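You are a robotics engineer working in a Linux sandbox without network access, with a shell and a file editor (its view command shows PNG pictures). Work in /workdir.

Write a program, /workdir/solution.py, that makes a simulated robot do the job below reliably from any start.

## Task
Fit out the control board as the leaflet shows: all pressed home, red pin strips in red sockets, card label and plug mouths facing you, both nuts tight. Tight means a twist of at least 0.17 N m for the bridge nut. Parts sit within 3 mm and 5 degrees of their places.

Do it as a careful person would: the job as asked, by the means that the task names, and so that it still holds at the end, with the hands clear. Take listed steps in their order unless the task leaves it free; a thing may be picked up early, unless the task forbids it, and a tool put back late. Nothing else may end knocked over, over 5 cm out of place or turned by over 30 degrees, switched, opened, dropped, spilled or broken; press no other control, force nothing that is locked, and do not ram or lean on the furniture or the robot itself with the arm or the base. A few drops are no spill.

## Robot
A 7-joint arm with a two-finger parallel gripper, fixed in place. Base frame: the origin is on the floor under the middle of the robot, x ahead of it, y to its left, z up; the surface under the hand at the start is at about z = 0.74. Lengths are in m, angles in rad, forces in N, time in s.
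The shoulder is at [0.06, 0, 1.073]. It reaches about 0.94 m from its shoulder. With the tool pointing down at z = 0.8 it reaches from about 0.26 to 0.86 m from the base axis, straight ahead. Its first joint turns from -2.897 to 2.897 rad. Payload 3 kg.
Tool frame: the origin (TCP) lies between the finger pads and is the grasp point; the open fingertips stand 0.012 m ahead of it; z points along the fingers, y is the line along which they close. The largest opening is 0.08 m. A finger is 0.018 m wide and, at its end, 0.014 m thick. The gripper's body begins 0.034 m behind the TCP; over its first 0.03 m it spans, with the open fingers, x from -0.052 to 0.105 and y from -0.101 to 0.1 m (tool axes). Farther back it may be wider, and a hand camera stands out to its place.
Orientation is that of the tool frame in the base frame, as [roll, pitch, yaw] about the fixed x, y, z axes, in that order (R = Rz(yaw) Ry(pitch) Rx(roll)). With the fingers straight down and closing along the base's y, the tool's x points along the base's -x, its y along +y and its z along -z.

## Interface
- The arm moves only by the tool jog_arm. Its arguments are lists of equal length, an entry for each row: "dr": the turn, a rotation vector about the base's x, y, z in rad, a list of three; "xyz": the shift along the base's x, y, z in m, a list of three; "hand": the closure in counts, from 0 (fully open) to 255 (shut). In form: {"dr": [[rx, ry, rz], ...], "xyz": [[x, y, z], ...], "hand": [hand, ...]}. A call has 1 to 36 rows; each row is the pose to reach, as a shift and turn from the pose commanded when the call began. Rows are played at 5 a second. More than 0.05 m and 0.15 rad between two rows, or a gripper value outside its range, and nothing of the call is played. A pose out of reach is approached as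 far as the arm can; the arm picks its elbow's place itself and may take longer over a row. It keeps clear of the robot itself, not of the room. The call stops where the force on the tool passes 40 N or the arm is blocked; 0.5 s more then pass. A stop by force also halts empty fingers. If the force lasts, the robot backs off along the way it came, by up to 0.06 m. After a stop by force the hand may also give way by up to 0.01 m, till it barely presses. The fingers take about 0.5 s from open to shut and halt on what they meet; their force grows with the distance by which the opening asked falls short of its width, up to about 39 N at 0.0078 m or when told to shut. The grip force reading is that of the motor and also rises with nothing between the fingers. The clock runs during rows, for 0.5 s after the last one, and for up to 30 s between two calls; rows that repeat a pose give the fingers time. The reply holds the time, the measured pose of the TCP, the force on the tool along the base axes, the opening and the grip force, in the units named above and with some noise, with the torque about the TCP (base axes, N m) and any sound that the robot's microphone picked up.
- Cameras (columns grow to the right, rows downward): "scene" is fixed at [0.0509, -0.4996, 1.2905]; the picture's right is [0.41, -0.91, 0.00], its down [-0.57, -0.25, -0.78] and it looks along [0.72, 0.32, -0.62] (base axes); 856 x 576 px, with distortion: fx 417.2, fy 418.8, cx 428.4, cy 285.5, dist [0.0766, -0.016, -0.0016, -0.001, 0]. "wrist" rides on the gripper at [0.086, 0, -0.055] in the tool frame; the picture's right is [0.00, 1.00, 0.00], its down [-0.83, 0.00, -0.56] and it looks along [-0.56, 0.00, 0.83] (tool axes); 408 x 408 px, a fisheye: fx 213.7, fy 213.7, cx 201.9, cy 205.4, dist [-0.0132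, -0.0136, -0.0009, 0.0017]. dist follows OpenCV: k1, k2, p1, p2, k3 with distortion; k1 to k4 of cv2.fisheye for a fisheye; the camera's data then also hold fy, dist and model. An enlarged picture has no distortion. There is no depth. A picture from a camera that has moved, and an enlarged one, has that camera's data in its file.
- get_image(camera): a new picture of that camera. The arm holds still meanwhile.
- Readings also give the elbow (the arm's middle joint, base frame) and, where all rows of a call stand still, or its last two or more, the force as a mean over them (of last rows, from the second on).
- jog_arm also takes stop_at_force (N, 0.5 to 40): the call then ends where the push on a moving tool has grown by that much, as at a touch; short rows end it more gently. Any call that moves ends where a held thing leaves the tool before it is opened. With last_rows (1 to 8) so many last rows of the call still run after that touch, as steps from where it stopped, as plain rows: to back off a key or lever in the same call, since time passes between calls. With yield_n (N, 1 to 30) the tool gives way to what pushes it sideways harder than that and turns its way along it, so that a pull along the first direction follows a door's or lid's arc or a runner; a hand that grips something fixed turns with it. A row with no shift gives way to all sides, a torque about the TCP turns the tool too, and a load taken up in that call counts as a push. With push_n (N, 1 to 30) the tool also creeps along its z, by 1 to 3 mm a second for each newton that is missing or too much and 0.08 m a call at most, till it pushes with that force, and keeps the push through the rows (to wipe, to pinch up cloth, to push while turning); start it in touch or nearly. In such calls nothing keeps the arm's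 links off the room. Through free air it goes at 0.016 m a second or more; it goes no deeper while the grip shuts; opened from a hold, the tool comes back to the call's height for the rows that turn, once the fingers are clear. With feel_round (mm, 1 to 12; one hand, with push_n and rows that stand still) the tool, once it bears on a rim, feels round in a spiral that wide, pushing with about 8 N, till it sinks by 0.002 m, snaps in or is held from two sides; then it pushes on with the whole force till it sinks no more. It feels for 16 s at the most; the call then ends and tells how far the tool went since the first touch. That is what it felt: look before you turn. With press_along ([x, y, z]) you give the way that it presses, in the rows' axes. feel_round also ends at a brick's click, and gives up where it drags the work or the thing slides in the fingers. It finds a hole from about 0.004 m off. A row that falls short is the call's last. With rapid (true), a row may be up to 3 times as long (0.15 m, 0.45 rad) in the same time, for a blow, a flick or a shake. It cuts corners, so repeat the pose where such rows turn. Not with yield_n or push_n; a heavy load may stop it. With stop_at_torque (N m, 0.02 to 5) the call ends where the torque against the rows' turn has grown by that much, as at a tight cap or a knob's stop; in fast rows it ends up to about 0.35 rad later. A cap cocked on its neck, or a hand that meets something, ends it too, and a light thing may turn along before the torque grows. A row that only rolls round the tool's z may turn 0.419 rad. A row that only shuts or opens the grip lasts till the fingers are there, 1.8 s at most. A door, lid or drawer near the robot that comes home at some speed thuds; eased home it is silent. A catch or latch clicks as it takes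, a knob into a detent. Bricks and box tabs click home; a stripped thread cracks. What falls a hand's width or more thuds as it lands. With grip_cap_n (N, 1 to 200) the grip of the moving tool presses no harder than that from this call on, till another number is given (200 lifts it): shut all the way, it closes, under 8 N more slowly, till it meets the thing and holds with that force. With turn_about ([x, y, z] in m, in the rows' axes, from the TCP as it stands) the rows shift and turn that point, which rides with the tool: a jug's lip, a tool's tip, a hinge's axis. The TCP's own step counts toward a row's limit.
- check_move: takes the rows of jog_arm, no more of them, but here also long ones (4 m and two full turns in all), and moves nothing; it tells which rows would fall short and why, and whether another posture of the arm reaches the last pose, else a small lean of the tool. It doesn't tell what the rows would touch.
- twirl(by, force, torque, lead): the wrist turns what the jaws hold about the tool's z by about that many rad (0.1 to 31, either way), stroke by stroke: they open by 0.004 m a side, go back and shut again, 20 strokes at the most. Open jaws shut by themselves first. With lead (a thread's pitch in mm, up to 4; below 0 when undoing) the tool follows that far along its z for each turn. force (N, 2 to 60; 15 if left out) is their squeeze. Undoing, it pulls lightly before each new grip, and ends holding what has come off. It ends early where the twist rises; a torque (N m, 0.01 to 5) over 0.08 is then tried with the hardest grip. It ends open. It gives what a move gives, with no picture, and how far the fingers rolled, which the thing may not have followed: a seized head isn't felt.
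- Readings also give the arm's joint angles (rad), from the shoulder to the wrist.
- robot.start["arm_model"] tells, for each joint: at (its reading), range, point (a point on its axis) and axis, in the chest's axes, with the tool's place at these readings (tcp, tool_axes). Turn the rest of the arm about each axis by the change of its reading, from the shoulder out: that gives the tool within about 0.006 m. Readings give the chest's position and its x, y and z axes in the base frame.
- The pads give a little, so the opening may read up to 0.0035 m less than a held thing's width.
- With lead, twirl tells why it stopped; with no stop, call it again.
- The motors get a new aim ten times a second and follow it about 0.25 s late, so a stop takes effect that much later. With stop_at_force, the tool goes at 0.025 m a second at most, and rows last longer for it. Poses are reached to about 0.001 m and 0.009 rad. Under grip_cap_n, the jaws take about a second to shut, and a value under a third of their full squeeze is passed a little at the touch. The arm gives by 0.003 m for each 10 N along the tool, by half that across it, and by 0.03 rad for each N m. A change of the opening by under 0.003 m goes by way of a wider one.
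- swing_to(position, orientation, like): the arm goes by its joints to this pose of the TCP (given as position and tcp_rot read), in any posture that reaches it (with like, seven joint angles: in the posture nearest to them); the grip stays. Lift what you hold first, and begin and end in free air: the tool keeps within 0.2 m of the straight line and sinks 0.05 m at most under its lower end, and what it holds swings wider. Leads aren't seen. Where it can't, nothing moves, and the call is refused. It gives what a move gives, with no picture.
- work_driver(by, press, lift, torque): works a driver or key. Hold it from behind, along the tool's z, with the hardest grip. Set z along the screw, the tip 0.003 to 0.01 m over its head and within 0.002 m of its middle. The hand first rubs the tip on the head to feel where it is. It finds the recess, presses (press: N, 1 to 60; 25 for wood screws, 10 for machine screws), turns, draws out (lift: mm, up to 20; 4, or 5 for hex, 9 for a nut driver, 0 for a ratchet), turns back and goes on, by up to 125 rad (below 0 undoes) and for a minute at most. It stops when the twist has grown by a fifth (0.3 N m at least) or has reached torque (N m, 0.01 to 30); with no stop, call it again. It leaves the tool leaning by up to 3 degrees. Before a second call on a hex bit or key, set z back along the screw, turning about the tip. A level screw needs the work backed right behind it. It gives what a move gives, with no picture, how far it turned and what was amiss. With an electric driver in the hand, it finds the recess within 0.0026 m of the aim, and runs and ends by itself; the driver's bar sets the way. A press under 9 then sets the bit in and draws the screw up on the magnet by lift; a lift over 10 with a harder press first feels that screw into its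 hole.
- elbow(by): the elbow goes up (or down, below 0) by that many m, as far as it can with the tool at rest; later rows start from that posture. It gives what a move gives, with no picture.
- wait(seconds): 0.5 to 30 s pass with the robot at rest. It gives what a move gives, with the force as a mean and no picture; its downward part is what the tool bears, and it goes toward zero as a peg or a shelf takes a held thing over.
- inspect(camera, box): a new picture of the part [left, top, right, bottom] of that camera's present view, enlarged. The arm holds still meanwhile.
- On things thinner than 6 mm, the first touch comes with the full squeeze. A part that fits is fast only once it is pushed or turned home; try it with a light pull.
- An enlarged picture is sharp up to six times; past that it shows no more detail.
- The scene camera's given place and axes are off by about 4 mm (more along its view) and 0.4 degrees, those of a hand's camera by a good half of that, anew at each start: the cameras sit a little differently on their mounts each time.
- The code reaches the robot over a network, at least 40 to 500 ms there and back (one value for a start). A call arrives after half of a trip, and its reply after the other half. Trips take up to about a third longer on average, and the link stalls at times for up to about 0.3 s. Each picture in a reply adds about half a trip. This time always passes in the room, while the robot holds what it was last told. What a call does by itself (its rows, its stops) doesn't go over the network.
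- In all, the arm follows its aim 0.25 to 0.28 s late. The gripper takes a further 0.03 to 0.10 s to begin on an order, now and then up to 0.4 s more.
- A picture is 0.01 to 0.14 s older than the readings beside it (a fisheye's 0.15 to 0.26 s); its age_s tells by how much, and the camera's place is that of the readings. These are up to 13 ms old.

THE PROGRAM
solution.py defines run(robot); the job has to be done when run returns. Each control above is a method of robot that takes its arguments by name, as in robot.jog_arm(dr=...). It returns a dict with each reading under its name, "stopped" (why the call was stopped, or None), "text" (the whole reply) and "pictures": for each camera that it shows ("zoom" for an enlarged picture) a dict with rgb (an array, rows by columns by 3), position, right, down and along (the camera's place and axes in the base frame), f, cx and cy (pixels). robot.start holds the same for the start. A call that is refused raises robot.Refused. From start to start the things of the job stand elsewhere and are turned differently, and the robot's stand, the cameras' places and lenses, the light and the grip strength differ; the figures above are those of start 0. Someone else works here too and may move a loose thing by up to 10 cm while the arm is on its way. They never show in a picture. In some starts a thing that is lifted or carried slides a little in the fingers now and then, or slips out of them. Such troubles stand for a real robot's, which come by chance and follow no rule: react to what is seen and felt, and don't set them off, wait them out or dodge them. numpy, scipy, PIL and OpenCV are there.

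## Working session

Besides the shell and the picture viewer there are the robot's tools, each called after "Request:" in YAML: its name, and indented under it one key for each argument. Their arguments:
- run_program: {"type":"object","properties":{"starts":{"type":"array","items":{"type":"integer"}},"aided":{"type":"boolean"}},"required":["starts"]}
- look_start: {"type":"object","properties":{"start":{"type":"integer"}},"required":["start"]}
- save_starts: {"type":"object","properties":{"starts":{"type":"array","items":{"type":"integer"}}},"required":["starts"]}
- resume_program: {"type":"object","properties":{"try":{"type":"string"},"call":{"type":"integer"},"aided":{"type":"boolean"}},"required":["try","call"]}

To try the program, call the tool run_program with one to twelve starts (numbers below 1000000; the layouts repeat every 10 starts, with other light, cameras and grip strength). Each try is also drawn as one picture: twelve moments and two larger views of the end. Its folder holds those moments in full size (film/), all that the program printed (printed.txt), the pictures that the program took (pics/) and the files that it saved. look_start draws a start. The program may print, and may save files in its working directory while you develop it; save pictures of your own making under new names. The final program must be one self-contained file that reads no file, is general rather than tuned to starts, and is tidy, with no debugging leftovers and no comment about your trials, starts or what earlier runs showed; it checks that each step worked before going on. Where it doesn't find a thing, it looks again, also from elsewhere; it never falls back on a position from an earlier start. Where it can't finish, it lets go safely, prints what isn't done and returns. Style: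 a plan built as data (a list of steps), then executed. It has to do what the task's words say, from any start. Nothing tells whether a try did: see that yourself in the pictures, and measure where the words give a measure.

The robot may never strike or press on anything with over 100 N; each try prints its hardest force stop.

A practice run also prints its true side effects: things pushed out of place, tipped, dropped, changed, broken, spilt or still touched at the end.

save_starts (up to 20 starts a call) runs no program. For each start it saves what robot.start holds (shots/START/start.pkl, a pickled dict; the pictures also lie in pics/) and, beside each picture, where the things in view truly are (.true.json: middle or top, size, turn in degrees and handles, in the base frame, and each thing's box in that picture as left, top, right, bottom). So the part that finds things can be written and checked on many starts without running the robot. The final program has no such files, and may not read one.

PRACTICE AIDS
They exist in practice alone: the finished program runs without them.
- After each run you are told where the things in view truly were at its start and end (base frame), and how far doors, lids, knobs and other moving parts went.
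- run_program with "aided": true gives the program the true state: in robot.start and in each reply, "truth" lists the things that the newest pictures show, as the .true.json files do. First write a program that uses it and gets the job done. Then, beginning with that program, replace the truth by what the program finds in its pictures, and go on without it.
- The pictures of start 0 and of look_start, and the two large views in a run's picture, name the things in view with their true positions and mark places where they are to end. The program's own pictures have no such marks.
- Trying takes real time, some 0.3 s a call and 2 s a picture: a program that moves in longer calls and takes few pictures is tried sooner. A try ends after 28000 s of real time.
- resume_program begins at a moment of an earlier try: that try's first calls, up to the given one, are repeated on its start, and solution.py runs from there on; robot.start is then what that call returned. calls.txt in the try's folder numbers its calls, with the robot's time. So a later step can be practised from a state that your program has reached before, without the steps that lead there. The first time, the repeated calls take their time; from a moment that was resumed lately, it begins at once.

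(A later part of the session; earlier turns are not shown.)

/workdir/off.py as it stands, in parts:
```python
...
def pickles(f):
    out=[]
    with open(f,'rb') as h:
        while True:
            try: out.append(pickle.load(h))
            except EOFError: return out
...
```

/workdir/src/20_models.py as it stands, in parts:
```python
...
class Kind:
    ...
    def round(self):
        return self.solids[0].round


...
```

```bash
cd /workdir; grep -v -E "identify|swing|swept| travel " runs/028_start2/log.txt | awk '$1>1140' | grep -v -E "push 18 y1 .*\] $|jog_arm snap|push 2 y1" | cut -c1-190 | head -150
```

```text
1149.4 118.6 p217  took 17.6 [-0.38  0.   -1.17]
1157.7 118.7 p218  load s115 e0.89 c0.99 l114 dinf [ 0.   -0.    1.27]  TRUE red fuse d[-0.4 -0.4  1.1] dyaw -180 tilt 0/0 z[25. 44.]
1163.8 118.7 p218   push 4  [-286.2 52.8 6.6|0.1 0.1 4.7] d [ 0.  -0.5 -7.4] [-0.5 -0.4  2.5] 
1184.2 120.5 p220 MOVE socket red fuse (723.5 382.9 6.1|-0.2 -0.6 -90.5) -> [651. 192.] [y y89 p1>y85 p0 a207 w5.4 o15.5 c0.3]
1193.2 120.8 p221  over s54 e0.97 c0.86 l67 dinf [-0.41 -0.15  0.37] 0.5 TRUE red fuse d[ 0.1  0.5 -0.3] dyaw -179 tilt 2/1 z[ 6. 25.]
1206.0 120.8 p221  took 4.1 [-0.33  0.   -0.09]
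1211.7 120.9 p222  load s20 e0.91 c0.88 l19 dinf [ 0.   -0.    0.69]  TRUE red fuse d[-0.9  0.1  0.3] dyaw 180 tilt 1/0 z[33. 52.]
1211.7 121.0 p222  fixture s756 e0.97 c0.95 l250 dinf [-0.01 -0.07]
1211.7 121.0 p222    ! jog_arm  stopped in row 7: the force on the tool changed by as much as was asked; the commanded pose now lies on the row's line, as far alo [1.0, 0.7, -0.7]
1216.9 121.0 p222   push 6 y1 [-90.3 -4.4 20.0|-0.2 -0.2 -0.1] d [-0.1  0.  -2.9] [-0.9 -0.4  4.7] 
1220.1 121.1 p222   push 18 y1 [-90.4 -4.2 14.7|0.3 -0.1 -0.1] d [ 0.   0.1 -5.3] [-1.3 -0.5 15. ] snap
1229.2 121.1 p223 FITTED red fuse TRUE red fuse d[-0.7  0.1  0.4] dyaw 180 tilt 0/0 z[14. 33.]
1229.2 129.1 p223 MOVE table blue fuse (776.4 -35.9 1.9|-88.4 -0.6 41.4) -> [371. 318.] [x y131 p34>y11 p36 a16 w18.2 o29.2 c5.9]
1244.4 129.3 p224  over s147 e0.98 c0.98 l145 dinf [ 0.05 -0.21 -0.12] 0.1 TRUE blue fuse d[ 1.6 -0.8 -0.3] dyaw 180 tilt 87/88 z[-1.  5.]
1257.6 129.3 p224  took 17.0 [-0.56  0.   -0.04]
1272.6 129.4 p224   push 2  [-192.5 -293.1 2.4|-90.0 0.2 16.0] d [ 0.2  0.3 -1.4] [-0.2 -0.3  1.1] 
1287.2 136.0 p226 MOVE holder blue fuse (371.1 317.6 1.2|85.7 0.3 101.7) -> [723. 384.] [x y12 p50>y0 p-36 a16 w19.1 o29.1 c8.1]
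1300.5 136.3 p227  over s155 e0.97 c1.00 l159 dinf [-0.96  0.02  1.09] 0.4 TRUE blue fuse d[-0.4 -0.3 -0.3] dyaw -1 tilt 87/86 z[-1.  5.]
1313.4 136.3 p227  took 17.1 [0.49 0.   0.71]
1321.8 136.5 p228  load s101 e0.82 c0.96 l114 dinf [ 0.   -0.    1.72] ADOPTED TRUE blue fuse d[ 0.4 -0.2  1.3] dyaw -0 tilt 1/0 z[25. 44.]
1328.0 136.5 p228   push 4  [-287.2 53.1 6.9|-0.4 0.0 -175.0] d [ 0.8  0.4 -6.4] [-0.8 -0.5  2.5] 
1345.2 138.2 p230 MOVE socket blue fuse (723.3 383.9 6.2|0.0 -0.0 -90.2) -> [648. 158.] [y y90 p0>y85 p0 a207 w5.4 o15.4 c0.3]
1357.6 138.4 p231  over s45 e0.94 c0.83 l54 dinf [-0.16 -0.03  0.19] 0.5 TRUE blue fuse d[-0.1  0.7 -0.4] dyaw -180 tilt 2/0 z[ 6. 25.]
1370.5 138.5 p231  took 4.1 [-0.03  0.    1.08]
1376.2 138.6 p232  load s18 e0.76 c0.88 l21 dinf [ 0.   -0.   -0.42]  TRUE blue fuse d[-0.4 -0.3 -0.7] dyaw 180 tilt 0/0 z[33. 52.]
1376.2 138.7 p232  fixture s756 e0.94 c0.94 l246 dinf [-0.08 -0.54]
1381.4 138.7 p232   push 6 y1 [-56.0 -3.8 20.1|0.3 0.1 -0.0] d [-0.3  0.5 -3. ] [-1.5 -0.7  4.1] 
1384.7 138.7 p232   push 18 y1 [-56.6 -4.0 14.6|0.6 0.3 0.1] d [-0.3  0.5 -5.5] [-1.6 -0.4 15.2] snap
1393.9 138.8 p233 FITTED blue fuse TRUE blue fuse d[-0.6 -0.2  0.4] dyaw 180 tilt 0/0 z[14. 33.]
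1393.9 162.2 p233 MOVE drag yellow fuse (547.6 -290.7 5.9|-87.9 -0.8 -34.2) -> [ 551. -279.] [z y-0 p0>y-0 p0 a0 w0.0 o0.0 c0.0]
1428.4 162.5 p234  over s136 e0.94 c0.98 l145 dinf [ 0.   -0.02  0.22] 0.0 TRUE yellow fuse d[-0.9 -0.6 -0.6] dyaw -180 tilt 87/88 z[3. 9.]
1435.6 162.5 p234   push 4  [392.3 -62.6 21.5|179.9 -0.1 -85.3] d [ 0.8 -0.2 -1. ] [-0.8  0.3  3.6] 
1439.7 162.5 p234   push 1  [379.8 -61.5 21.7|-180.0 -0.2 -85.3] d [-0.5  1.6  0.2] [ 0.  -0.2  1.1] 
1450.3 181.2 p236 MOVE drag yellow fuse (550.8 -279.0 5.3|-86.3 0.1 -33.8) -> [ 561. -261.] [z y0 p0>y0 p0 a0 w0.0 o0.0 c0.0]
1473.4 181.5 p237  over s135 e0.94 c0.98 l144 dinf [0.1  0.03 0.27] 0.0 TRUE yellow fuse d[-0.9 -0.4 -0.3] dyaw 180 tilt 87/86 z[3. 9.]
1480.3 181.5 p237   push 4  [379.4 -63.4 21.1|179.7 0.3 -85.4] d [ 0.9 -0.1 -1.7] [-0.9  0.1  3.7] 
1485.1 181.5 p237   push 1  [360.8 -55.4 21.6|179.7 0.2 -85.4] d [-0.1  0.1  0.2] [-0.1 -0.3  1.3] 
1495.7 189.0 p239 MOVE drag yellow fuse (560.0 -262.0 5.5|-86.7 0.1 -33.9) -> [ 620. -262.] [x y-90 p-0>y-90 p-0 a0 w0.0 o0.0 c0.0]
1510.5 189.2 p240  over s39 e0.96 c0.33 l121 dinf [ 0.22 -0.05 -0.09] 0.1 TRUE yellow fuse d[-1.2 -0.3 -0.4] dyaw 180 tilt 87/87 z[3. 9.]
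1517.4 189.2 p240   push 4  [361.5 -52.4 21.7|-179.8 -0.1 -175.2] d [ 0.4 -0.4 -1.9] [-0.7  0.6  3.6] 
1525.5 189.2 p240   push 1  [356.4 6.2 21.8|-179.7 -0.1 -175.2] d [-0.1  0.2  0.2] [ 0.2 -0.2  1. ] 
1536.3 193.3 p242 MOVE holder yellow fuse (616.5 -265.7 5.6|86.8 -0.0 145.8) -> [723. 384.] [x y56 p51>y0 p-36 a16 w19.1 o29.1 c7.9]
1551.0 193.5 p243  over s146 e0.99 c1.00 l138 dinf [ 0.01 -0.74 -0.77] 0.3 TRUE yellow fuse d[-0.8 -0.7 -0.5] dyaw -1 tilt 87/87 z[3. 9.]
1564.0 193.6 p243  took 17.4 [-0.23  0.    0.06]
1572.6 193.7 p244  load s104 e0.87 c0.94 l114 dinf [-0.   -0.    1.24]  TRUE yellow fuse d[-0.3  1.2  1.3] dyaw -0 tilt 1/0 z[24. 43.]
1578.5 193.7 p244   push 4  [-286.2 53.4 5.5|-0.3 0.2 -175.4] d [ 0.8 -0.2 -9. ] [ 0.2 -0.3  1.9] 
1598.1 195.1 p246 MOVE socket yellow fuse (722.7 382.4 6.4|-0.8 -0.3 -91.3) -> [645. 125.] [y y89 p0>y85 p0 a207 w5.4 o15.7 c0.3]
1606.8 195.3 p247  over s54 e0.96 c0.87 l66 dinf [-0.11  0.02  0.07] 0.6 TRUE yellow fuse d[-0.5 -0.  -0.6] dyaw -179 tilt 0/1 z[ 6. 25.]
1619.9 195.3 p247  took 4.0 [-0.13  0.    0.05]
1625.9 195.5 p248  load s15 e0.77 c0.77 l21 dinf [ 0.   -0.    0.37]  TRUE yellow fuse d[0.  0.2 0.3] dyaw 179 tilt 0/0 z[33. 52.]
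1625.9 195.6 p248  fixture s810 e0.94 c0.93 l326 dinf [-0.48 -0.43]
1631.2 195.6 p248   push 6 y1 [-23.1 -4.1 20.3|0.2 -0.1 0.2] d [ 0.1  0.2 -2.1] [-0.8 -0.7  5. ] 
1634.5 195.6 p248   push 18 y1 [-22.4 -4.0 14.6|0.7 0.1 0.2] d [-0.1 -0.7 -5.7] [-1.5 -0.6 15. ] snap
1643.7 195.7 p249 FITTED yellow fuse TRUE yellow fuse d[-0.4 -0.4  0.4] dyaw 180 tilt 0/0 z[14. 33.]
1643.7 198.2 p249 MOVE socket plug (673.9 -126.9 4.0|-0.0 0.0 44.2) -> [609. 196.] [y y44 p9>y-95 p9 a194 w13.1 o23.1 c2.4]
1652.8 198.4 p250  over s130 e0.93 c0.94 l123 dinf [-0.02 -0.05 -0.05] 0.2 TRUE terminal plug d[ 0.  -0.1 -0.7] dyaw -0 tilt 0/0 z[ 4. 27.]
1666.1 198.4 p250  took 12.5 [-0.3   0.    0.25]
1675.1 198.5 p251  load s95 e0.88 c0.96 l70 dinf [-0.   -0.    1.16]  TRUE terminal plug d[ 0.5 -0.1 -0.4] dyaw -0 tilt 0/0 z[33. 56.]
1675.1 198.6 p251  fixture s798 e0.88 c0.87 l383 dinf [ 0.25 -0.6 ]
1680.3 198.6 p251   push 6 y1 [-90.5 -46.2 19.1|0.1 0.1 -0.1] d [ 1.1  0.6 -2.9] [ 0.6 -0.2  4.2] 
1683.6 198.7 p251   push 18 y1 [-90.8 -46.3 12.7|0.5 0.2 -0.1] d [-0.2  0.2 -6.4] [-0.8 -0.1 14.8] snap
1692.9 198.7 p252 FITTED plug TRUE terminal plug d[-0.3 -0.1 -0.4] dyaw -0 tilt 0/0 z[13. 36.]
1692.9 198.9 p252 MOVE socket plug (819.8 -203.9 -0.2|-0.4 0.2 179.4) -> [606. 162.] [y y-1 p-0>y85 p0 a231 w13.1 o23.3 c0.3]
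1701.1 199.1 p253  over s134 e0.97 c0.91 l129 dinf [ 0.02 -0.05  0.12] 0.3 TRUE terminal plug d[-0.2  0.  -0.4] dyaw 1 tilt 0/0 z[ 0. 23.]
1714.1 199.1 p253  took 12.2 [-0.14  0.    0.83]
1724.6 199.3 p254  load s94 e0.84 c0.97 l71 dinf [ 0.   -0.    0.81]  TRUE terminal plug d[-0.3 -0.1  0.9] dyaw -0 tilt 0/0 z[33. 56.]
1724.6 199.4 p254  fixture s695 e0.87 c0.95 l304 dinf [-0.4  -0.69]
1729.7 199.4 p254   push 6 y1 [-56.4 -46.1 18.6|0.1 -0.1 -0.0] d [-0.8  0.3 -4. ] [-1.2  0.3  3.7] 
1733.0 199.4 p254   push 18 y1 [-56.2 -46.0 12.6|0.2 0.4 -0.0] d [ 0.  -0.3 -6. ] [-1.9 -0.2 14.8] snap
1742.2 199.5 p255 FITTED plug TRUE terminal plug d[-0.1 -0.3 -0.4] dyaw -0 tilt 0/0 z[13. 36.]
1742.2 200.5 p255 MOVE table plug (775.6 37.6 0.2|0.5 -0.8 35.9) -> [380. 320.] [y y36 p-10>y6 p-9 a203 w13.1 o23.2 c2.2]
1749.9 200.7 p256  over s138 e0.96 c0.94 l126 dinf [-0.03 -0.03 -0.15] 0.1 TRUE terminal plug d[ 0.7  0.2 -0.9] dyaw -1 tilt 0/1 z[ 0. 23.]
1762.8 200.8 p256  took 12.4 [-0.03  0.    0.  ]
1776.1 200.8 p256   push 2  [-195.8 -284.2 -0.3|0.1 0.3 100.4] d [-0.1  0.  -1.7] [-0.   0.   1.7] 
1788.7 202.2 p258 MOVE socket plug (380.0 320.0 -0.3|0.0 -0.0 6.2) -> [603. 128.] [y y-174 p0>y85 p0 a231 w13.1 o23.1 c0.3]
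1800.9 202.4 p259  over s129 e0.96 c0.91 l123 dinf [-0.1   0.08  0.17] 0.3 TRUE terminal plug d[ 0.1  1.  -0.3] dyaw -0 tilt 0/0 z[ 0. 23.]
1813.7 202.4 p259  took 12.7 [-0.38  0.    0.48]
1821.3 202.6 p260  load s96 e0.86 c0.97 l71 dinf [-0.   -0.   -0.06]  TRUE terminal plug d[0.8 0.3 0.1] dyaw -0 tilt 0/0 z[33. 56.]
1821.3 202.7 p260  fixture s672 e0.81 c0.87 l411 dinf [-0.28 -0.68]
1826.5 202.7 p260   push 6 y1 [-22.6 -46.0 19.4|-0.0 -0.1 -0.2] d [ 0.8  1.  -3.1] [-0.3 -0.5  4.3] 
1829.8 202.7 p260   push 18 y1 [-22.7 -45.9 12.7|0.5 0.1 -0.1] d [ 0.   0.1 -6.7] [-1.3  0.1 14.8] snap
1838.8 202.8 p261 FITTED plug TRUE terminal plug d[ 0.  -0.5 -0.4] dyaw -0 tilt 0/0 z[13. 36.]
1838.8 207.4 p261 MOVE socket memory stick (580.8 -274.8 4.6|0.2 0.2 -95.4) -> [594.  12.] [y y-95 p0>y-95 p-0 a288 w7.9 o18.0 c0.0]
1858.3 207.7 p262  over s72 e0.88 c0.86 l65 dinf [ 0.01 -0.03  0.15] 0.8 TRUE plug-in relay d[99.4 66.8 -8.6] dyaw -18 tilt 0/0 z[ 0. 30.]
1871.1 207.7 p262  took 7.6 [0.51 0.   0.77]
1877.2 207.8 p263  load s61 e0.83 c0.87 l54 dinf [-0.   -0.    0.33]  TRUE gold stepper d d[-18.9  85.  -26. ] dyaw -0 tilt 1/0 z[14. 36.]
1877.2 207.9 p263  fixture s762 e0.91 c0.82 l447 dinf [ 0.28 -0.37]
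1882.4 207.9 p263   push 6 y1 [94.0 -46.4 17.7|0.3 -0.1 0.1] d [ 0.1  0.  -3. ] [-0.8 -0.2  4.4] 
1885.8 207.9 p263   push 18 y1 [93.8 -46.3 12.8|0.2 -0.1 0.1] d [ 0.1  0.2 -4.9] [-1.4 -0.2 15.1] snap
1895.1 208.0 p264 FITTED memory stick TRUE gold stepper d d[-19.7  85.7  -7.2] dyaw -0 tilt 1/0 z[14. 36.]
1895.1 213.4 p264 MOVE socket memory card (580.4 -217.2 4.2|-3.2 -0.2 -90.2) -> [638.  15.] [y y-90 p-0>y-95 p-0 a324 w2.2 o14.0 c0.0]
1906.8 213.6 p265  over s93 e0.96 c0.81 l163 dinf [ 0.55  0.13 -0.63] 0.2 TRUE radio module d[-72.  -38.  -10.1] dyaw -153 tilt 0/3 z[ 4. 20.]
1919.7 213.7 p265  took 1.7 [ 0.25  0.   -0.18]
1925.4 213.8 p266  load s50 e0.95 c0.89 l78 dinf [-0.   -0.    1.09]  TRUE gold stepper d d[-13.8  41.6 -26.3] dyaw -0 tilt 1/0 z[14. 36.]
1925.4 213.9 p266  fixture s823 e0.91 c0.81 l405 dinf [ 0.66 -0.17]
1930.7 214.0 p266   push 6 y1 [87.9 -1.7 17.9|0.1 0.1 0.0] d [ 0.4  0.9 -7.1] [-0.5  1.1  1.9] 
1934.0 214.0 p266   push 18 y1 [87.9 -1.8 11.0|0.6 -0.0 -0.1] d [-0.3  0.1 -6.9] [-1.7  0.2 14.6] snap
1943.5 214.0 p267 FITTED memory card TRUE gold stepper d d[-13.7  41.7  -3.8] dyaw -0 tilt 1/0 z[14. 36.]
1943.5 216.0 p267 MOVE socket radio module (542.7 -145.1 4.1|0.0 -0.0 116.9) -> [601.  51.] [y y117 p-0>y-95 p-0 a90 w14.0 o30.5 c0.0]
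1961.4 216.3 p268  over s176 e0.93 c0.96 l185 dinf [ 0.14  0.04 -0.06] 0.2 TRUE radio module d[-0.  -0.3 -0.3] dyaw 0 tilt 0/0 z[ 4. 20.]
1974.4 216.3 p268  took 12.7 [-0.8   0.    0.77]
1986.1 216.5 p269  load s72 e0.77 c0.84 l92 dinf [ 0.   -0.    0.92]  TRUE radio module d[ 0.   0.4 -0.1] dyaw 0 tilt 0/0 z[32. 49.]
1986.1 216.6 p269  fixture s486 e0.88 c0.76 l340 dinf [ 0.47 -0.34]
1991.2 216.6 p269   push 6 y1 [55.0 -42.2 19.5|0.2 -0.1 -0.2] d [ 0.4  0.1 -2.8] [-0.6  0.   4. ] 
1994.5 216.6 p269   push 18 y1 [54.9 -42.0 13.7|0.4 -0.1 -0.2] d [ 0.2  0.1 -5.8] [-1.6  0.2 15.1] snap
2003.9 216.7 p270 FITTED radio module TRUE radio module d[-0.1 -0.2 -0.3] dyaw -0 tilt 1/0 z[14. 31.]
2003.9 220.0 p270 MOVE socket relay (638.0 -379.9 0.2|-1.0 -0.8 67.4) -> [602.  90.] [y y67 p-1>y-95 p-0 a324 w16.0 o26.5 c0.0]
2018.1 220.3 p271  over s99 e0.93 c0.71 l103 dinf [-0.01  0.15  0.26] 0.0 TRUE plug-in relay d[ 0.2 -0.3 -0.1] dyaw 180 tilt 0/1 z[ 0. 30.]
2030.9 220.3 p271  took 15.5 [-0.46  0.   -0.75]
2041.0 220.5 p272  load s45 e0.84 c0.54 l90 dinf [-0.   -0.    1.01]  TRUE plug-in relay d[-0.2  0.1 -0.3] dyaw -180 tilt 1/0 z[32. 62.]
2041.0 220.6 p272  fixture s647 e0.88 c0.77 l445 dinf [ 0.47 -0.84]
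2046.4 220.6 p272   push 6 y1 [16.2 -44.2 20.8|0.2 0.0 -0.1] d [ 0.7  0.1 -1.8] [0.3 0.7 4.9] 
2049.7 220.6 p272   push 18 y1 [15.5 -44.1 13.8|0.1 -0.3 -0.1] d [ 0.2  0.8 -7. ] [-0.7  0.5 14.9] snap
2059.0 220.7 p273 FITTED relay TRUE plug-in relay d[-0.  -0.4  0.1] dyaw 180 tilt 0/0 z[13. 43.]
2077.1 221.7 p277 examined fan bridge s4023 e0.89 c0.94 l1821 dinf (499.4 122.9 -0.4|0.4 -0.1 84.0)
2077.1 227.2 p277 MOVE socket fan bridge (499.4 122.9 -0.4|0.4 -0.1 84.0) -> [687.  99.] [y y84 p-0>y-95 p-0 a140 w39.7 o54.1 c2.7]
2093.1 227.5 p278  over s1512 e0.92 c0.96 l592 dinf [ 0.02 -0.06 -0.07] 0.0 TRUE fan bridge d[ 0.1 -0.6  0.2] dyaw 0 tilt 0/0 z[ 0. 14.]
2106.1 227.5 p278  took 39.8 [-0.3   0.    0.39]
2116.7 227.7 p279  load s784 e0.91 c0.76 l390 dinf [ 0.   -0.    0.47]  TRUE fan bridge d[0.7 0.3 0.6] dyaw -0 tilt 0/0 z[73. 87.]
2116.7 227.9 p279  fixture s1457 e0.68 c0.72 l1161 dinf [-0.27 -0.34]
2125.3 227.9 p279   push 4  [-0.3 40.7 42.5|0.1 0.0 -0.1] d [  0.7   0.  -19.5] [-0.2 -0.2  1.4] 
2132.0 228.0 p280 FITTED fan bridge TRUE fan bridge d[ 0.  -0.4  0.5] dyaw 1 tilt 0/0 z[43. 57.]
2132.0 230.8 p280 MOVE socket nut (479.8 -293.0 -0.0|0.0 0.0 -96.7) -> [696. 205.] [y y-7 p-0>y-65 p0 a70 w23.2 o33.2 c0.0]
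2146.1 231.0 p281  over s103 e0.87 c0.77 l111 dinf [0.03 0.05 0.05] 19.2 TRUE radio module d[-355.8   80.    16.5] dyaw 2 tilt 1/0 z[14. 31.]
2148.5 231.0 p281 TROUBLE in descend something is in the hand's way: the arm fell short s103 e0.87 c0.77 l111 dinf
2148.5 231.0 p281 TROUBLE in take something is in the hand's way: the arm fell short s103 e0.87 c0.77 l111 dinf
2192.9 232.0 p299 TROUBLE in sweep the arm fell short
2192.9 232.0 p299 TROUBLE in survey the arm fell short
2199.4 232.0 p299 TROUBLE in sweep the arm fell short
2199.4 232.0 p299 TROUBLE in survey the arm fell short
2212.6 232.3 p304 TROUBLE in sweep the arm fell short
2212.6 232.3 p304 TROUBLE in survey the arm fell short
2261.6 233.2 p322 TROUBLE in sweep the arm fell short
2261.6 233.2 p322 TROUBLE in survey the arm fell short
2268.0 233.3 p322 TROUBLE in sweep the arm fell short
2268.0 233.3 p322 TROUBLE in survey the arm fell short
2352.3 242.3 p351 surveyed; missing []
2352.3 243.6 p351 MOVE socket nut (482.7 -148.6 0.2|0.3 -0.1 -27.4) -> [696. 205.] [y y138 p-0>y-65 p0 a70 w23.2 o32.5 c0.0]
2361.8 243.9 p352  over s106 e0.89 c0.77 l112 dinf [ 0.07 -0.02 -0.14] 2.1 TRUE radio module d[ 13.3 231.8  15. ] dyaw -68 tilt 1/0 z[14. 31.]
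2374.6 243.9 p352  took 22.9 [-0.35  0.   -0.8 ]
2385.8 244.1 p353  load s96 e0.80 c0.83 l85 dinf [-0.   -0.    0.48]  TRUE blue stepper d d[ 27.6 -16.  -52.5] dyaw -30 tilt 0/0 z[14. 36.]
2385.8 244.2 p353  fixture s198 e0.72 c0.76 l120 dinf [-0.33 -0.31]
2392.0 244.2 p353   push 4  [-106.4 39.7 51.6|0.0 0.2 29.8] d [-0.6  0.2 -9.8] [-0.6 -0.1  1.6] 
2394.2 244.2 p353  twirl {'by': 25, 'force': 15, 'torque': 0.26, 'lead': 1} z 63.9 16.406 6 [-0.01, -0.02, -0.04] q7 1.97  None
2453.8 244.3 p353  twirl {'by': 25, 'force': 15, 'torque': 0.26, 'lead': 1} z 62.5 15.708 6 [0.03, -0.01, -0.03] q7 1.96  None
2513.9 244.4 p353  twirl {'by': 25, 'force': 15, 'torque': 0.26, 'lead': 1} z 61.0 15.708 6 [0.01, 0.02, -0.01] q7 1.96  None
2573.4 244.5 p353  twirl {'by': 25, 'force': 15, 'torque': 0.26, 'lead': 1} z 60.6 11.449 8 [-0.04, 0.02, 0.02] q7 1.15  None
2573.4 244.5 p353 Traceback (most recent call last):
  File "solution.py", line 2407, in run
    try: _run(Spy(robot))
```

```bash
cd /workdir; for s in 1 2 15 18 19; do stat -c '%w %y' runs/028_start$s/log.txt | cut -c12-19,47-56; done; python - <<'E'
from off import *
c=pickles('runs/028_start2/calls.pkl')
def show(c,a,b):
    for d in c:
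        if a<=d.get('clock',0)<=b and d['call'][0] not in('inspect','get_image'):
            k=d['call'][1]
            print(d['clock'],d['call'][0],{x:(y[0],np.round(y[1],3)) if x in('xyz','dr') else y for x,y in k.items() if x!='dr'},d['position'],d['tcp_rot'],d['ft_force'],d['opening'],str(d.get('stopped'))[:60])
show(c,70,90); print(); show(c,118,146)
E
```

```text
04:54:23 05:18:41.
04:54:21 05:52:37.
04:54:21 05:27:22.
04:54:43 05:11:54.
04:54:30 05:17:47.
78.4 jog_arm {'xyz': (25, array([-0.28 , -0.784, -0.19 ])), 'hand': (25, 255)} [0.3393, -0.3714, 0.9109] [-3.142, -0.005, 3.138] [-0.2, 0.4, 0.5] 0.0 None
81.1 swing_to {'position': [0.33999999999999997, -0.37, 0.91], 'orientation': [3.141592653589793, 0.0, 3.141592653589793], 'like': [-0.9231247212612953, 0.025352760981324742, -6.107621773351748e-05, 2.5142796415589888, -6.56355737182876e-05, 0.6019915947114189, -0.9228851308786273]} [0.3398, -0.3695, 0.9099] [3.14, 0.002, 3.138] [0.0, 0.4, -0.2] 0.0 None
82.6 jog_arm {'xyz': (3, array([ 0.   , -0.001,  0.002])), 'hand': (3, 255)} [0.3402, -0.3703, 0.9123] [-3.136, -0.003, -3.136] [-0.1, 0.4, -0.4] 0.0 None
85.5 jog_arm {'xyz': (10, array([-0.   ,  0.   , -0.145])), 'hand': (10, 255)} [0.3386, -0.37, 0.7667] [3.14, 0.002, 3.138] [0.5, -0.5, 0.0] 0.0 None
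89.4 jog_arm {'xyz': (14, array([0., 0., 0.])), 'hand': (14, 255), 'push_n': 3, 'press_along': [0, 0, -1]} [0.3395, -0.3695, 0.7521] [3.14, 0.002, 3.138] [-0.3, -0.6, 0.4] 0.0 stopped in row 14: the force on the tool passed its limit at

122.5 jog_arm {'xyz': (7, array([ 0.066, -0.118,  0.   ])), 'hand': (7, 0)} [0.5349, 0.364, 1.1016] [3.141, 0.002, 3.136] [-1.1, 0.0, -0.2] 0.0801 None
124.8 jog_arm {'xyz': (9, array([0.154, 0.119, 0.   ])), 'hand': (9, 0)} [0.6679, 0.4693, 1.0997] [-3.138, 0.002, 3.136] [0.2, -1.1, -0.3] 0.0801 None
130.8 jog_arm {'xyz': (14, array([ 0.007, -0.409,  0.   ])), 'hand': (14, 0)} [0.6785, 0.06, 1.0999] [3.138, -0.002, 3.138] [0.1, 0.1, 0.5] 0.0801 None
133.7 jog_arm {'xyz': (10, array([0.  , 0.  , 0.03])), 'hand': (10, 0)} [0.6768, 0.0584, 1.1302] [3.14, -0.002, 3.138] [0.4, -0.1, 0.0] 0.0801 None
137.2 jog_arm {'xyz': (13, array([-0.257,  0.277, -0.03 ])), 'hand': (13, 0)} [0.4194, 0.3337, 1.0989] [-3.138, 0.002, -3.142] [0.4, -0.3, -0.5] 0.0801 None
140.1 jog_arm {'xyz': (10, array([0.  , 0.  , 0.03])), 'hand': (10, 0)} [0.4201, 0.3347, 1.1297] [3.142, 0.0, -3.14] [0.3, -1.4, -0.6] 0.0801 None
142.3 jog_arm {'xyz': (6, array([-0.028,  0.072, -0.03 ])), 'hand': (6, 0)} [0.3931, 0.4086, 1.0992] [-3.14, 0.002, -3.14] [1.3, 0.2, 0.1] 0.0801 None
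143.6 jog_arm {'xyz': (2, array([0., 0., 0.])), 'hand': (2, 0)} [0.3931, 0.4082, 1.0991] [3.142, 0.0, -3.14] [0.2, 0.7, 0.0] 0.0801 None
```

```bash
cd /workdir; grep -v -E "identify|swing|swept| travel " runs/028_start1/log.txt | grep -E "TROUBLE|MOVE|FITTED|surveyed|!|weight" | grep -v "jog_arm snap" | cut -c1-200 | head -70
```

```text
 341.1  69.8 p82 surveyed; missing []
 341.1  71.2 p82 MOVE socket blue driver (768.5 -10.9 -0.1|0.0 0.0 -17.1) -> [688. 135.] [y y-17 p0>y-92 p0 a110 w12.5 o25.4 c0.0]
 401.0  71.8 p85 FITTED blue driver TRUE blue stepper d d[-0.4  0.6 -0.4] dyaw -0 tilt 0/0 z[14. 36.]
 401.0  73.0 p85 MOVE socket blue driver (395.1 245.1 -0.1|-0.0 0.0 150.1) -> [687. 105.] [y y150 p0>y-92 p0 a110 w12.5 o25.4 c0.0]
 460.1  73.5 p88 FITTED blue driver TRUE blue stepper d d[-0.4  0.6 -0.4] dyaw -0 tilt 1/0 z[14. 36.]
 460.1  73.7 p88 MOVE socket blue driver (531.3 111.5 0.0|0.0 -0.0 -143.8) -> [686.  75.] [y y36 p0>y88 p-0 a110 w12.5 o25.4 c0.0]
 508.2  74.3 p91 FITTED blue driver TRUE blue stepper d d[-0.4  0.5 -0.4] dyaw -0 tilt 0/0 z[14. 36.]
 508.2  75.4 p91 MOVE table blue driver (828.7 296.5 -0.2|0.3 0.0 88.6) -> [400. 300.] [x y-1 p-9>y-1 p-9 a115 w14.0 o30.3 c2.6]
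 518.8  75.6 p92 TROUBLE in come_over the blue driver isn't where it was s-218 e0.01 c0.00 l358 dinf
 518.8  75.6 p92 TROUBLE in take the blue driver isn't where it was s-218 e0.01 c0.00 l358 dinf
 588.1  81.4 p116 TROUBLE in survey the arm fell short
 664.5  88.3 p142 surveyed; missing []
 664.5  88.5 p142 MOVE socket blue driver (815.2 232.1 0.3|-0.2 0.1 86.6) -> [685.  45.] [y y87 p3>y-92 p3 a94 w12.5 o25.4 c1.7]
 720.1  89.2 p145 FITTED blue driver TRUE blue stepper d d[-0.4  0.5 -0.4] dyaw -0 tilt 1/0 z[14. 36.]
 720.1  97.9 p145 MOVE table gold driver (753.4 471.2 -0.1|-0.4 0.3 -13.2) -> [400. 300.] [x y77 p-18>y47 p-18 a95 w14.0 o30.3 c3.5]
 784.8 100.0 p148 MOVE socket gold driver (399.6 300.5 0.2|0.0 -0.0 -42.7) -> [685.  15.] [y y-43 p-0>y-92 p0 a110 w12.5 o25.4 c0.0]
 836.4 100.6 p151 FITTED gold driver TRUE gold stepper d d[0.6 0.5 0.6] dyaw -0 tilt 4/0 z[14. 37.]
 836.4 104.8 p151 MOVE table gold driver (516.8 427.5 12.8|178.2 -74.6 -159.8) -> [411. 298.] [y y19 p-0>y-12 p15 a56 w15.3 o25.5 c2.7]
 892.4 107.8 p154 MOVE table gold driver (408.2 298.8 13.1|-179.7 -74.6 170.7) -> [411. 298.] [y y-9 p-0>y-9 p15 a52 w15.3 o25.4 c2.8]
 937.6 111.0 p157 MOVE table gold driver (408.3 299.2 12.4|177.7 -75.4 169.5) -> [411. 298.] [y y-13 p0>y-13 p15 a52 w15.3 o25.6 c2.8]
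 982.8 115.0 p160 MOVE table gold driver (408.0 298.7 12.6|179.1 -74.9 168.1) -> [411. 298.] [y y-13 p-0>y-13 p15 a52 w15.3 o25.4 c2.8]
1028.6 117.9 p163 MOVE table gold driver (408.7 298.2 12.6|179.6 -74.6 168.9) -> [411. 298.] [y y-11 p-0>y-11 p15 a52 w15.3 o25.4 c2.8]
1073.1 121.6 p166 MOVE table gold driver (407.3 298.4 12.7|-179.8 -74.9 171.0) -> [411. 298.] [y y-9 p-0>y-9 p15 a52 w15.3 o25.4 c2.8]
1118.6 124.4 p169 MOVE table gold driver (407.7 298.7 12.5|-179.8 -75.0 174.1) -> [411. 299.] [y y-6 p0>y-6 p15 a52 w15.3 o25.4 c2.7]
1164.9 127.0 p172 MOVE table gold driver (408.1 299.7 12.5|176.8 -75.3 178.0) -> [411. 299.] [y y-5 p0>y-5 p15 a52 w15.3 o25.7 c2.8]
1210.1 129.6 p175 MOVE table gold driver (407.1 299.0 12.5|179.2 -75.1 171.0) -> [411. 298.] [y y-10 p0>y-10 p15 a52 w15.3 o25.4 c2.8]
1259.2 133.9 p178 MOVE table gold driver (407.2 299.0 13.0|177.9 -74.9 169.1) -> [411. 298.] [y y-13 p-0>y-13 p15 a52 w15.3 o25.6 c2.8]
1305.4 138.5 p181 MOVE table gold driver (407.6 297.8 12.8|178.9 -75.0 168.4) -> [411. 298.] [y y-13 p0>y-13 p15 a52 w15.3 o25.5 c2.8]
1351.8 142.9 p184 MOVE table gold driver (407.9 298.3 12.3|178.9 -75.0 168.4) -> [411. 298.] [y y-13 p0>y-13 p15 a52 w15.3 o25.5 c2.8]
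```

```bash
cd /workdir; awk '$1>790 && $1<840' runs/028_start1/log.txt | cut -c1-200; for s in 15 18 19; do grep -E "sank|fixture|load " runs/028_start$s/log.txt | head -4 | cut -c1-170; done; python - <<'E'
from off import *
for s in (15,18,19):
    c=pickles(f'runs/028_start{s}/calls.pkl')
    for i,d in enumerate(c):
        if 'feel_round' in d['call'][1]:
            print(s,d['clock']-c[i-1]['clock'],np.round((np.array(d['position'])-c[i-1]['position'])*1000,1),d.get('heard'),d['ft_force'],d['moment'])
            if s==18: print(d['text'][-500:])
E
```

```text
 794.0 100.2 p149  over s169 e0.95 c0.82 l255 dinf [-0.09 -0.05 -0.06] 0.2 TRUE gold stepper d d[ 0.6 -0.  -0.1] dyaw -0 tilt 0/0 z[ 0. 22.]
 807.5 100.3 p149  took 11.2 [-0.1   0.   -0.12]
 815.4 100.3 p149 swing [ 0.01 -0.   -0.   -0.    0.    0.   -0.  ]
 818.0 100.4 p150  load s102 e0.92 c0.77 l149 dinf [-0.   -0.    0.82]  TRUE gold stepper d d[0.1 0.5 0. ] dyaw 0 tilt 2/0 z[32. 55.]
 818.0 100.5 p150  fixture s375 e0.83 c0.62 l496 dinf [ 0.38 -0.03]
 823.5 100.6 p150   push 6 y1 [45.4 40.4 19.7|-0.1 0.1 0.1] d [ 0.9  0.3 -3.2] [-0.2 -0.2  4. ] 
 823.5 100.6 p150    ! jog_arm snap  [0.3, 0.5, 17.8]
 826.8 100.6 p150   push 18 y1 [44.7 40.4 13.9|0.5 -0.1 0.1] d [-0.2  0.8 -5.8] [-0.9  0.8 15.4] snap
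 829.0 100.6 p150   push 18 y1 [44.7 40.4 13.9|0.4 -0.1 0.1] d [0. 0. 0.] [-0.4 -0.1 17.9] 
 831.6 100.6 p150   push 2 y1 [44.7 40.4 14.0|0.3 -0.1 0.1] d [0.  0.  0.1] [2.  0.1 4. ] 
 836.4 100.6 p151 FITTED gold driver TRUE gold stepper d d[0.6 0.5 0.6] dyaw -0 tilt 4/0 z[14. 37.]
 836.4 104.8 p151 MOVE table gold driver (516.8 427.5 12.8|178.2 -74.6 -159.8) -> [411. 298.] [y y19 p-0>y-12 p15 a56 w15.3 o25.5 c2.7]
 313.8  76.8 p87  load s128 e0.92 c1.00 l164 dinf [0.   0.   0.72]  TRUE blue stepper d d[-0.2  0.5  0.4] dyaw 0 tilt 1/0 z[34. 56.]
 313.8  76.9 p87  fixture s983 e0.88 c0.82 l795 dinf [ 0.28 -0.  ]
 316.4  76.9 p87    ! jog_arm snap stopped in row 10: it sank and bears again, or is held from two sides; the commanded pose is now the measured one [-0.1, 0.3, 1.0]
 319.9  76.9 p87 TROUBLE in push stopped in row 10: it sank and bears again, or is held from two sides; the commanded pose is now the measured one s983 e0.88 c0.82 l795 d
 285.8  70.3 p92  load s122 e0.90 c1.00 l160 dinf [-0.    0.    0.54]  TRUE blue stepper d d[-0.1  0.6  0.2] dyaw -0 tilt 0/0 z[31. 53.]
 285.8  70.4 p92  fixture s785 e0.90 c0.86 l516 dinf [-0.17  0.23]
 288.1  70.4 p92    ! jog_arm snap stopped in row 10: it sank and bears again, or is held from two sides; the commanded pose is now the measured one [1.0, -0.1, 0.7]
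 295.8  70.4 p92 TROUBLE in push stopped in row 10: it sank and bears again, or is held from two sides; the commanded pose is now the measured one s785 e0.90 c0.86 l516 d
 484.6  97.0 p141  load s116 e0.90 c0.98 l149 dinf [-0.   -0.    0.33]  TRUE blue stepper d d[0.2 0.1 0.1] dyaw -0 tilt 0/0 z[33. 55.]
 484.6  97.1 p141  fixture s618 e0.82 c0.68 l713 dinf [0.48 0.02]
 487.6  97.2 p141    ! jog_arm snap stopped in row 10: it sank and bears again, or is held from two sides; the commanded pose is now the measured one [0.1, 0.0, -0.2]
 495.8  97.2 p141 TROUBLE in push stopped in row 10: it sank and bears again, or is held from two sides; the commanded pose is now the measured one s618 e0.82 c0.68 l713 
15 3.5 [-0.4 -0.1 -8.3] snap [-0.1, 0.3, 1.0] [0.04, -0.05, 0.02]
15 5.099999999999909 [ -3.4  -1.1 -11.9] None [-1.5, 0.1, 3.4] [-0.01, 0.02, -0.03]
15 6.7000000000000455 [ 0.1  0.9 -8.3] snap [-0.1, 0.5, -1.5] [0.02, 0.07, -0.01]
15 5.2000000000000455 [ -3.1   0.9 -10.8] None [-0.4, -0.2, 0.4] [0.0, 0.0, -0.03]
15 6.099999999999909 [ 3.5  0.  -7.6] None [-0.2, 0.6, 1.9] [-0.03, 0.02, 0.01]
15 5.899999999999864 [ 2.9  1.4 -7.9] None [-0.6, -0.2, 0.5] [-0.04, 0.0, 0.02]
18 7.699999999999989 [-0.5 -1.4 -9.1] snap [1.0, -0.1, 0.7] [-0.03, 0.0, 0.0]
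03, 0.0, 0.0]
opening: 0.0115
gripper_force: 25.4
joint angles: [0.25, 0.695, 0.026, 1.878, -0.042, 0.562, -1.339]
elbow: [0.3182, 0.0655, 1.2616]
joints allow a turn about the tool's z of: [4.014, -2.793]
the tool went since the first touch: [-0.0002, -0.0013, -0.0056]
chest position: [0.0001, 0.0001, 1.073]
chest axes: [[1.0, 0.0, 0.0], [0.0, 1.0, 0.0], [0.0, 0.0, 1.0]]
heard: snap
stopped in row 10: it sank and bears again, or is held from two sides; the commanded pose is now the measured one
19 8.199999999999989 [-0.4  1.3 -7.4] snap [0.1, 0.0, -0.2] [0.02, 0.03, -0.05]
```

```bash
cd /workdir; python - <<'E'
from off import *
for s in (1,2):
    c=pickles(f'runs/028_start{s}/calls.pkl')
    for i,d in enumerate(c):
        if d.get('heard')=='snap':
            out=[]
            for e in c[i-2:i+4]:
                R=Rotation.from_euler('xyz',e['tcp_rot']).as_matrix(); out.append('%5.2f %5.2f'%tuple((np.array(e['moment'])@R)[:2]))
            print(s,round(d['clock']),' | '.join(out), [e['opening'] for e in c[i-2:i+3:2]])
E
grep -v -E "identify|swing|swept| travel " runs/028_start15/log.txt | awk '$1>320 && $1<1000' | cut -c1-170 | head -50
```

```text
1 391 -0.04  0.01 | -0.03  0.02 |  0.03 -0.04 | -0.01 -0.02 | -0.03  0.02 |  0.01 -0.01 [0.0115, 0.0115, 0.0115]
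1 451  0.00  0.03 |  0.05  0.01 | -0.01  0.07 |  0.05  0.05 | -0.02  0.01 |  0.01  0.01 [0.0107, 0.0107, 0.0107]
1 499 -0.02  0.03 | -0.04  0.03 |  0.04 -0.07 | -0.00 -0.06 | -0.01 -0.01 |  0.05  0.02 [0.011, 0.011, 0.011]
1 710  0.02 -0.00 |  0.01 -0.03 | -0.00  0.06 | -0.01  0.04 | -0.08  0.03 | -0.02  0.01 [0.0111, 0.0111, 0.0111]
1 827  0.02  0.01 | -0.01 -0.04 | -0.04 -0.09 | -0.01 -0.12 | -0.04 -0.04 |  0.01 -0.03 [0.0112, 0.0112, 0.0112]
2 508 -0.01  0.01 |  0.03 -0.01 | -0.01  0.01 |  0.00  0.01 |  0.07 -0.06 | -0.00 -0.01 [0.0112, 0.0112, 0.0112]
2 709  0.01  0.01 |  0.02 -0.02 | -0.00 -0.05 |  0.01 -0.05 |  0.04 -0.08 | -0.03  0.00 [0.0116, 0.0116, 0.0116]
2 817  0.02 -0.03 |  0.07 -0.03 |  0.05 -0.09 |  0.08 -0.10 | -0.06 -0.08 | -0.00  0.00 [0.0111, 0.0111, 0.0111]
2 986 -0.01  0.04 |  0.08 -0.01 |  0.05 -0.08 | -0.02 -0.06 | -0.05 -0.06 |  0.02 -0.03 [0.0113, 0.0113, 0.0113]
2 1049 -0.01  0.01 |  0.00 -0.09 |  0.04 -0.00 | -0.01 -0.03 | -0.02 -0.03 |  0.00  0.01 [0.0113, 0.0113, 0.0113]
2 1112 -0.03 -0.02 |  0.02 -0.02 | -0.01 -0.06 | -0.01 -0.07 | -0.06 -0.07 |  0.04 -0.02 [0.0112, 0.0112, 0.0112]
2 1220  0.01 -0.03 | -0.01 -0.02 | -0.00  0.07 | -0.02  0.03 |  0.02  0.05 |  0.00  0.01 [0.0041, 0.0041, 0.0041]
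2 1385 -0.05  0.00 | -0.03  0.02 |  0.00  0.01 |  0.03 -0.02 |  0.04 -0.03 | -0.00 -0.02 [0.0041, 0.0041, 0.0041]
2 1634  0.06  0.02 | -0.02 -0.04 | -0.04  0.06 | -0.01  0.04 |  0.01  0.02 |  0.04  0.02 [0.004, 0.004, 0.004]
2 1684 -0.00  0.03 | -0.03 -0.02 | -0.01 -0.03 |  0.04 -0.09 |  0.01  0.01 | -0.03 -0.02 [0.0125, 0.0125, 0.0125]
2 1733  0.03 -0.01 |  0.05 -0.03 | -0.05 -0.01 |  0.02  0.01 |  0.04  0.03 | -0.03  0.00 [0.0122, 0.0122, 0.0122]
2 1830 -0.01 -0.01 | -0.01  0.06 | -0.07  0.05 |  0.00  0.02 |  0.01  0.02 | -0.01 -0.02 [0.0127, 0.0127, 0.0127]
2 1886 -0.01 -0.02 |  0.02 -0.04 |  0.06 -0.02 |  0.07 -0.02 | -0.03 -0.06 | -0.00 -0.02 [0.0076, 0.0076, 0.0076]
2 1934  0.02  0.03 | -0.00 -0.01 | -0.00 -0.02 | -0.01 -0.02 |  0.00  0.01 |  0.00  0.04 [0.0017, 0.0017, 0.0017]
2 1994  0.04 -0.01 | -0.03  0.00 |  0.03  0.03 |  0.00  0.00 | -0.05  0.02 |  0.03 -0.00 [0.0127, 0.0127, 0.0127]
2 2050  0.01 -0.04 | -0.07  0.02 | -0.03 -0.11 | -0.02 -0.08 | -0.05 -0.09 |  0.03  0.01 [0.0155, 0.0155, 0.0155]
 322.6  76.9 p87    ! jog_arm pop  [0.1, 1.0, 0.7]
 338.1  77.0 p87   push 2  [146.5 213.3 -0.7|0.1 -0.2 -166.6] d [ 0.   0.1 -1.1] [-0.1 -0.3  1.8] 
 398.6  83.7 p111 TROUBLE in survey the arm fell short
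 508.5  97.6 p164 surveyed; missing []
 508.5  97.7 p164 MOVE socket blue driver (808.6 286.9 0.2|0.4 0.3 172.2) -> [619. -21.] [y y172 p3>y88 p3 a104 w12.5 o25.4 c0.7]
 521.0  97.9 p165  over s182 e0.94 c0.96 l251 dinf [-0.03 -0.04  0.07] 0.2 TRUE blue stepper d d[-0.4 -0.1 -0.1] dyaw -0 tilt 0/0 z[ 0. 22.]
 532.5  97.9 p165  took 11.8 [ 0.07  0.   -0.46]
 539.1  98.1 p166  load s123 e0.86 c0.98 l181 dinf [0.  0.  0.2]  TRUE blue stepper d d[-0.1  0.3  0.3] dyaw -0 tilt 1/0 z[33. 55.]
 539.1  98.2 p166  fixture s307 e0.47 c0.66 l689 dinf [ 0.48 -1.07]
 541.7  98.2 p166    ! jog_arm  stopped in row 10: it sank and bears again, or is held from two sides; the commanded pose is now the measured one [-1.5, 0.1, 3.4]
 546.8  98.2 p166 TROUBLE in push stopped in row 10: it sank and bears again, or is held from two sides; the commanded pose is now the measured one s307 e0.47 c0.66 l689 
 546.8  98.2 p166 TROUBLE in fit stopped in row 10: it sank and bears again, or is held from two sides; the commanded pose is now the measured one s307 e0.47 c0.66 l689 d
 564.6  98.3 p166   push 2  [239.7 -140.4 -0.7|-0.2 0.2 84.5] d [ 0.3  0.1 -2.7] [-0.2  0.   1.3] 
 690.9 115.2 p219 surveyed; missing []
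 690.9 115.3 p219 MOVE socket blue driver (747.1 440.9 3.6|0.0 -0.0 73.3) -> [619. -21.] [y y73 p-9>y88 p-9 a91 w12.5 o25.4 c2.1]
 698.8 115.6 p220  over s78 e0.59 c0.82 l255 dinf [ 0.    0.02 -0.11] 0.0 TRUE blue stepper d d[0.1 0.1 0.5] dyaw -0 tilt 0/0 z[ 4. 26.]
 710.5 115.6 p220  took 11.3 [0.37 0.   1.33]
 716.9 115.7 p221  load s126 e0.94 c1.00 l182 dinf [0.   0.   0.95]  TRUE blue stepper d d[ 0.1 -0.6  0.5] dyaw 0 tilt 0/0 z[33. 55.]
 716.9 115.9 p221 TROUBLE in check_fixture the board isn't where it was s61 e0.36 c0.56 l896 dinf
 716.9 115.9 p221 TROUBLE in fit the board isn't where it was s61 e0.36 c0.56 l896 dinf
 732.4 116.0 p221   push 2  [389.8 -71.6 3.2|-0.2 -0.1 -14.5] d [-0.4 -0.6 -1.5] [ 0.  -0.1  2. ] 
 788.5 120.1 p245 TROUBLE in examine the arm fell short s22472 e0.88 c0.93 l6638 dinf
 788.5 120.1 p245 TROUBLE in survey the arm fell short
 851.2 125.7 p273 examined board s8447 e0.65 c0.85 l5592 dinf (660.3 50.8 0.0|0.0 -0.0 89.9)
 877.2 132.0 p279 surveyed; missing []
 877.2 132.2 p279 MOVE socket blue driver (453.3 206.4 0.2|-0.0 0.0 -78.6) -> [621. -30.] [y y-79 p0>y90 p-0 a110 w12.5 o25.4 c0.0]
 886.2 132.4 p280  over s177 e0.95 c0.88 l254 dinf [-0.01 -0.   -0.  ] 0.0 TRUE blue stepper d d[-0.4  0.8 -0.1] dyaw -0 tilt 0/0 z[ 0. 22.]
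 897.7 132.4 p280  took 11.8 [-0.54  0.   -0.59]
 907.5 132.6 p281  load s126 e0.93 c1.00 l157 dinf [0.   0.   0.01]  TRUE blue stepper d d[0.  0.1 0.5] dyaw -1 tilt 0/0 z[34. 56.]
 907.5 132.7 p281 TROUBLE in check_fixture the board isn't where it was s1021 e0.90 c0.82 l831 dinf
 907.5 132.7 p281 TROUBLE in fit the board isn't where it was s1021 e0.90 c0.82 l831 dinf
 926.3 132.9 p281   push 2  [160.7 208.5 -0.1|0.2 -0.3 -168.2] d [ 0.   0.  -0.7] [-0.3 -0.3  1.6] 
 995.9 138.0 p309 examined board s10662 e0.92 c0.88 l5577 dinf (660.2 43.1 0.0|0.0 -0.0 89.9)
```

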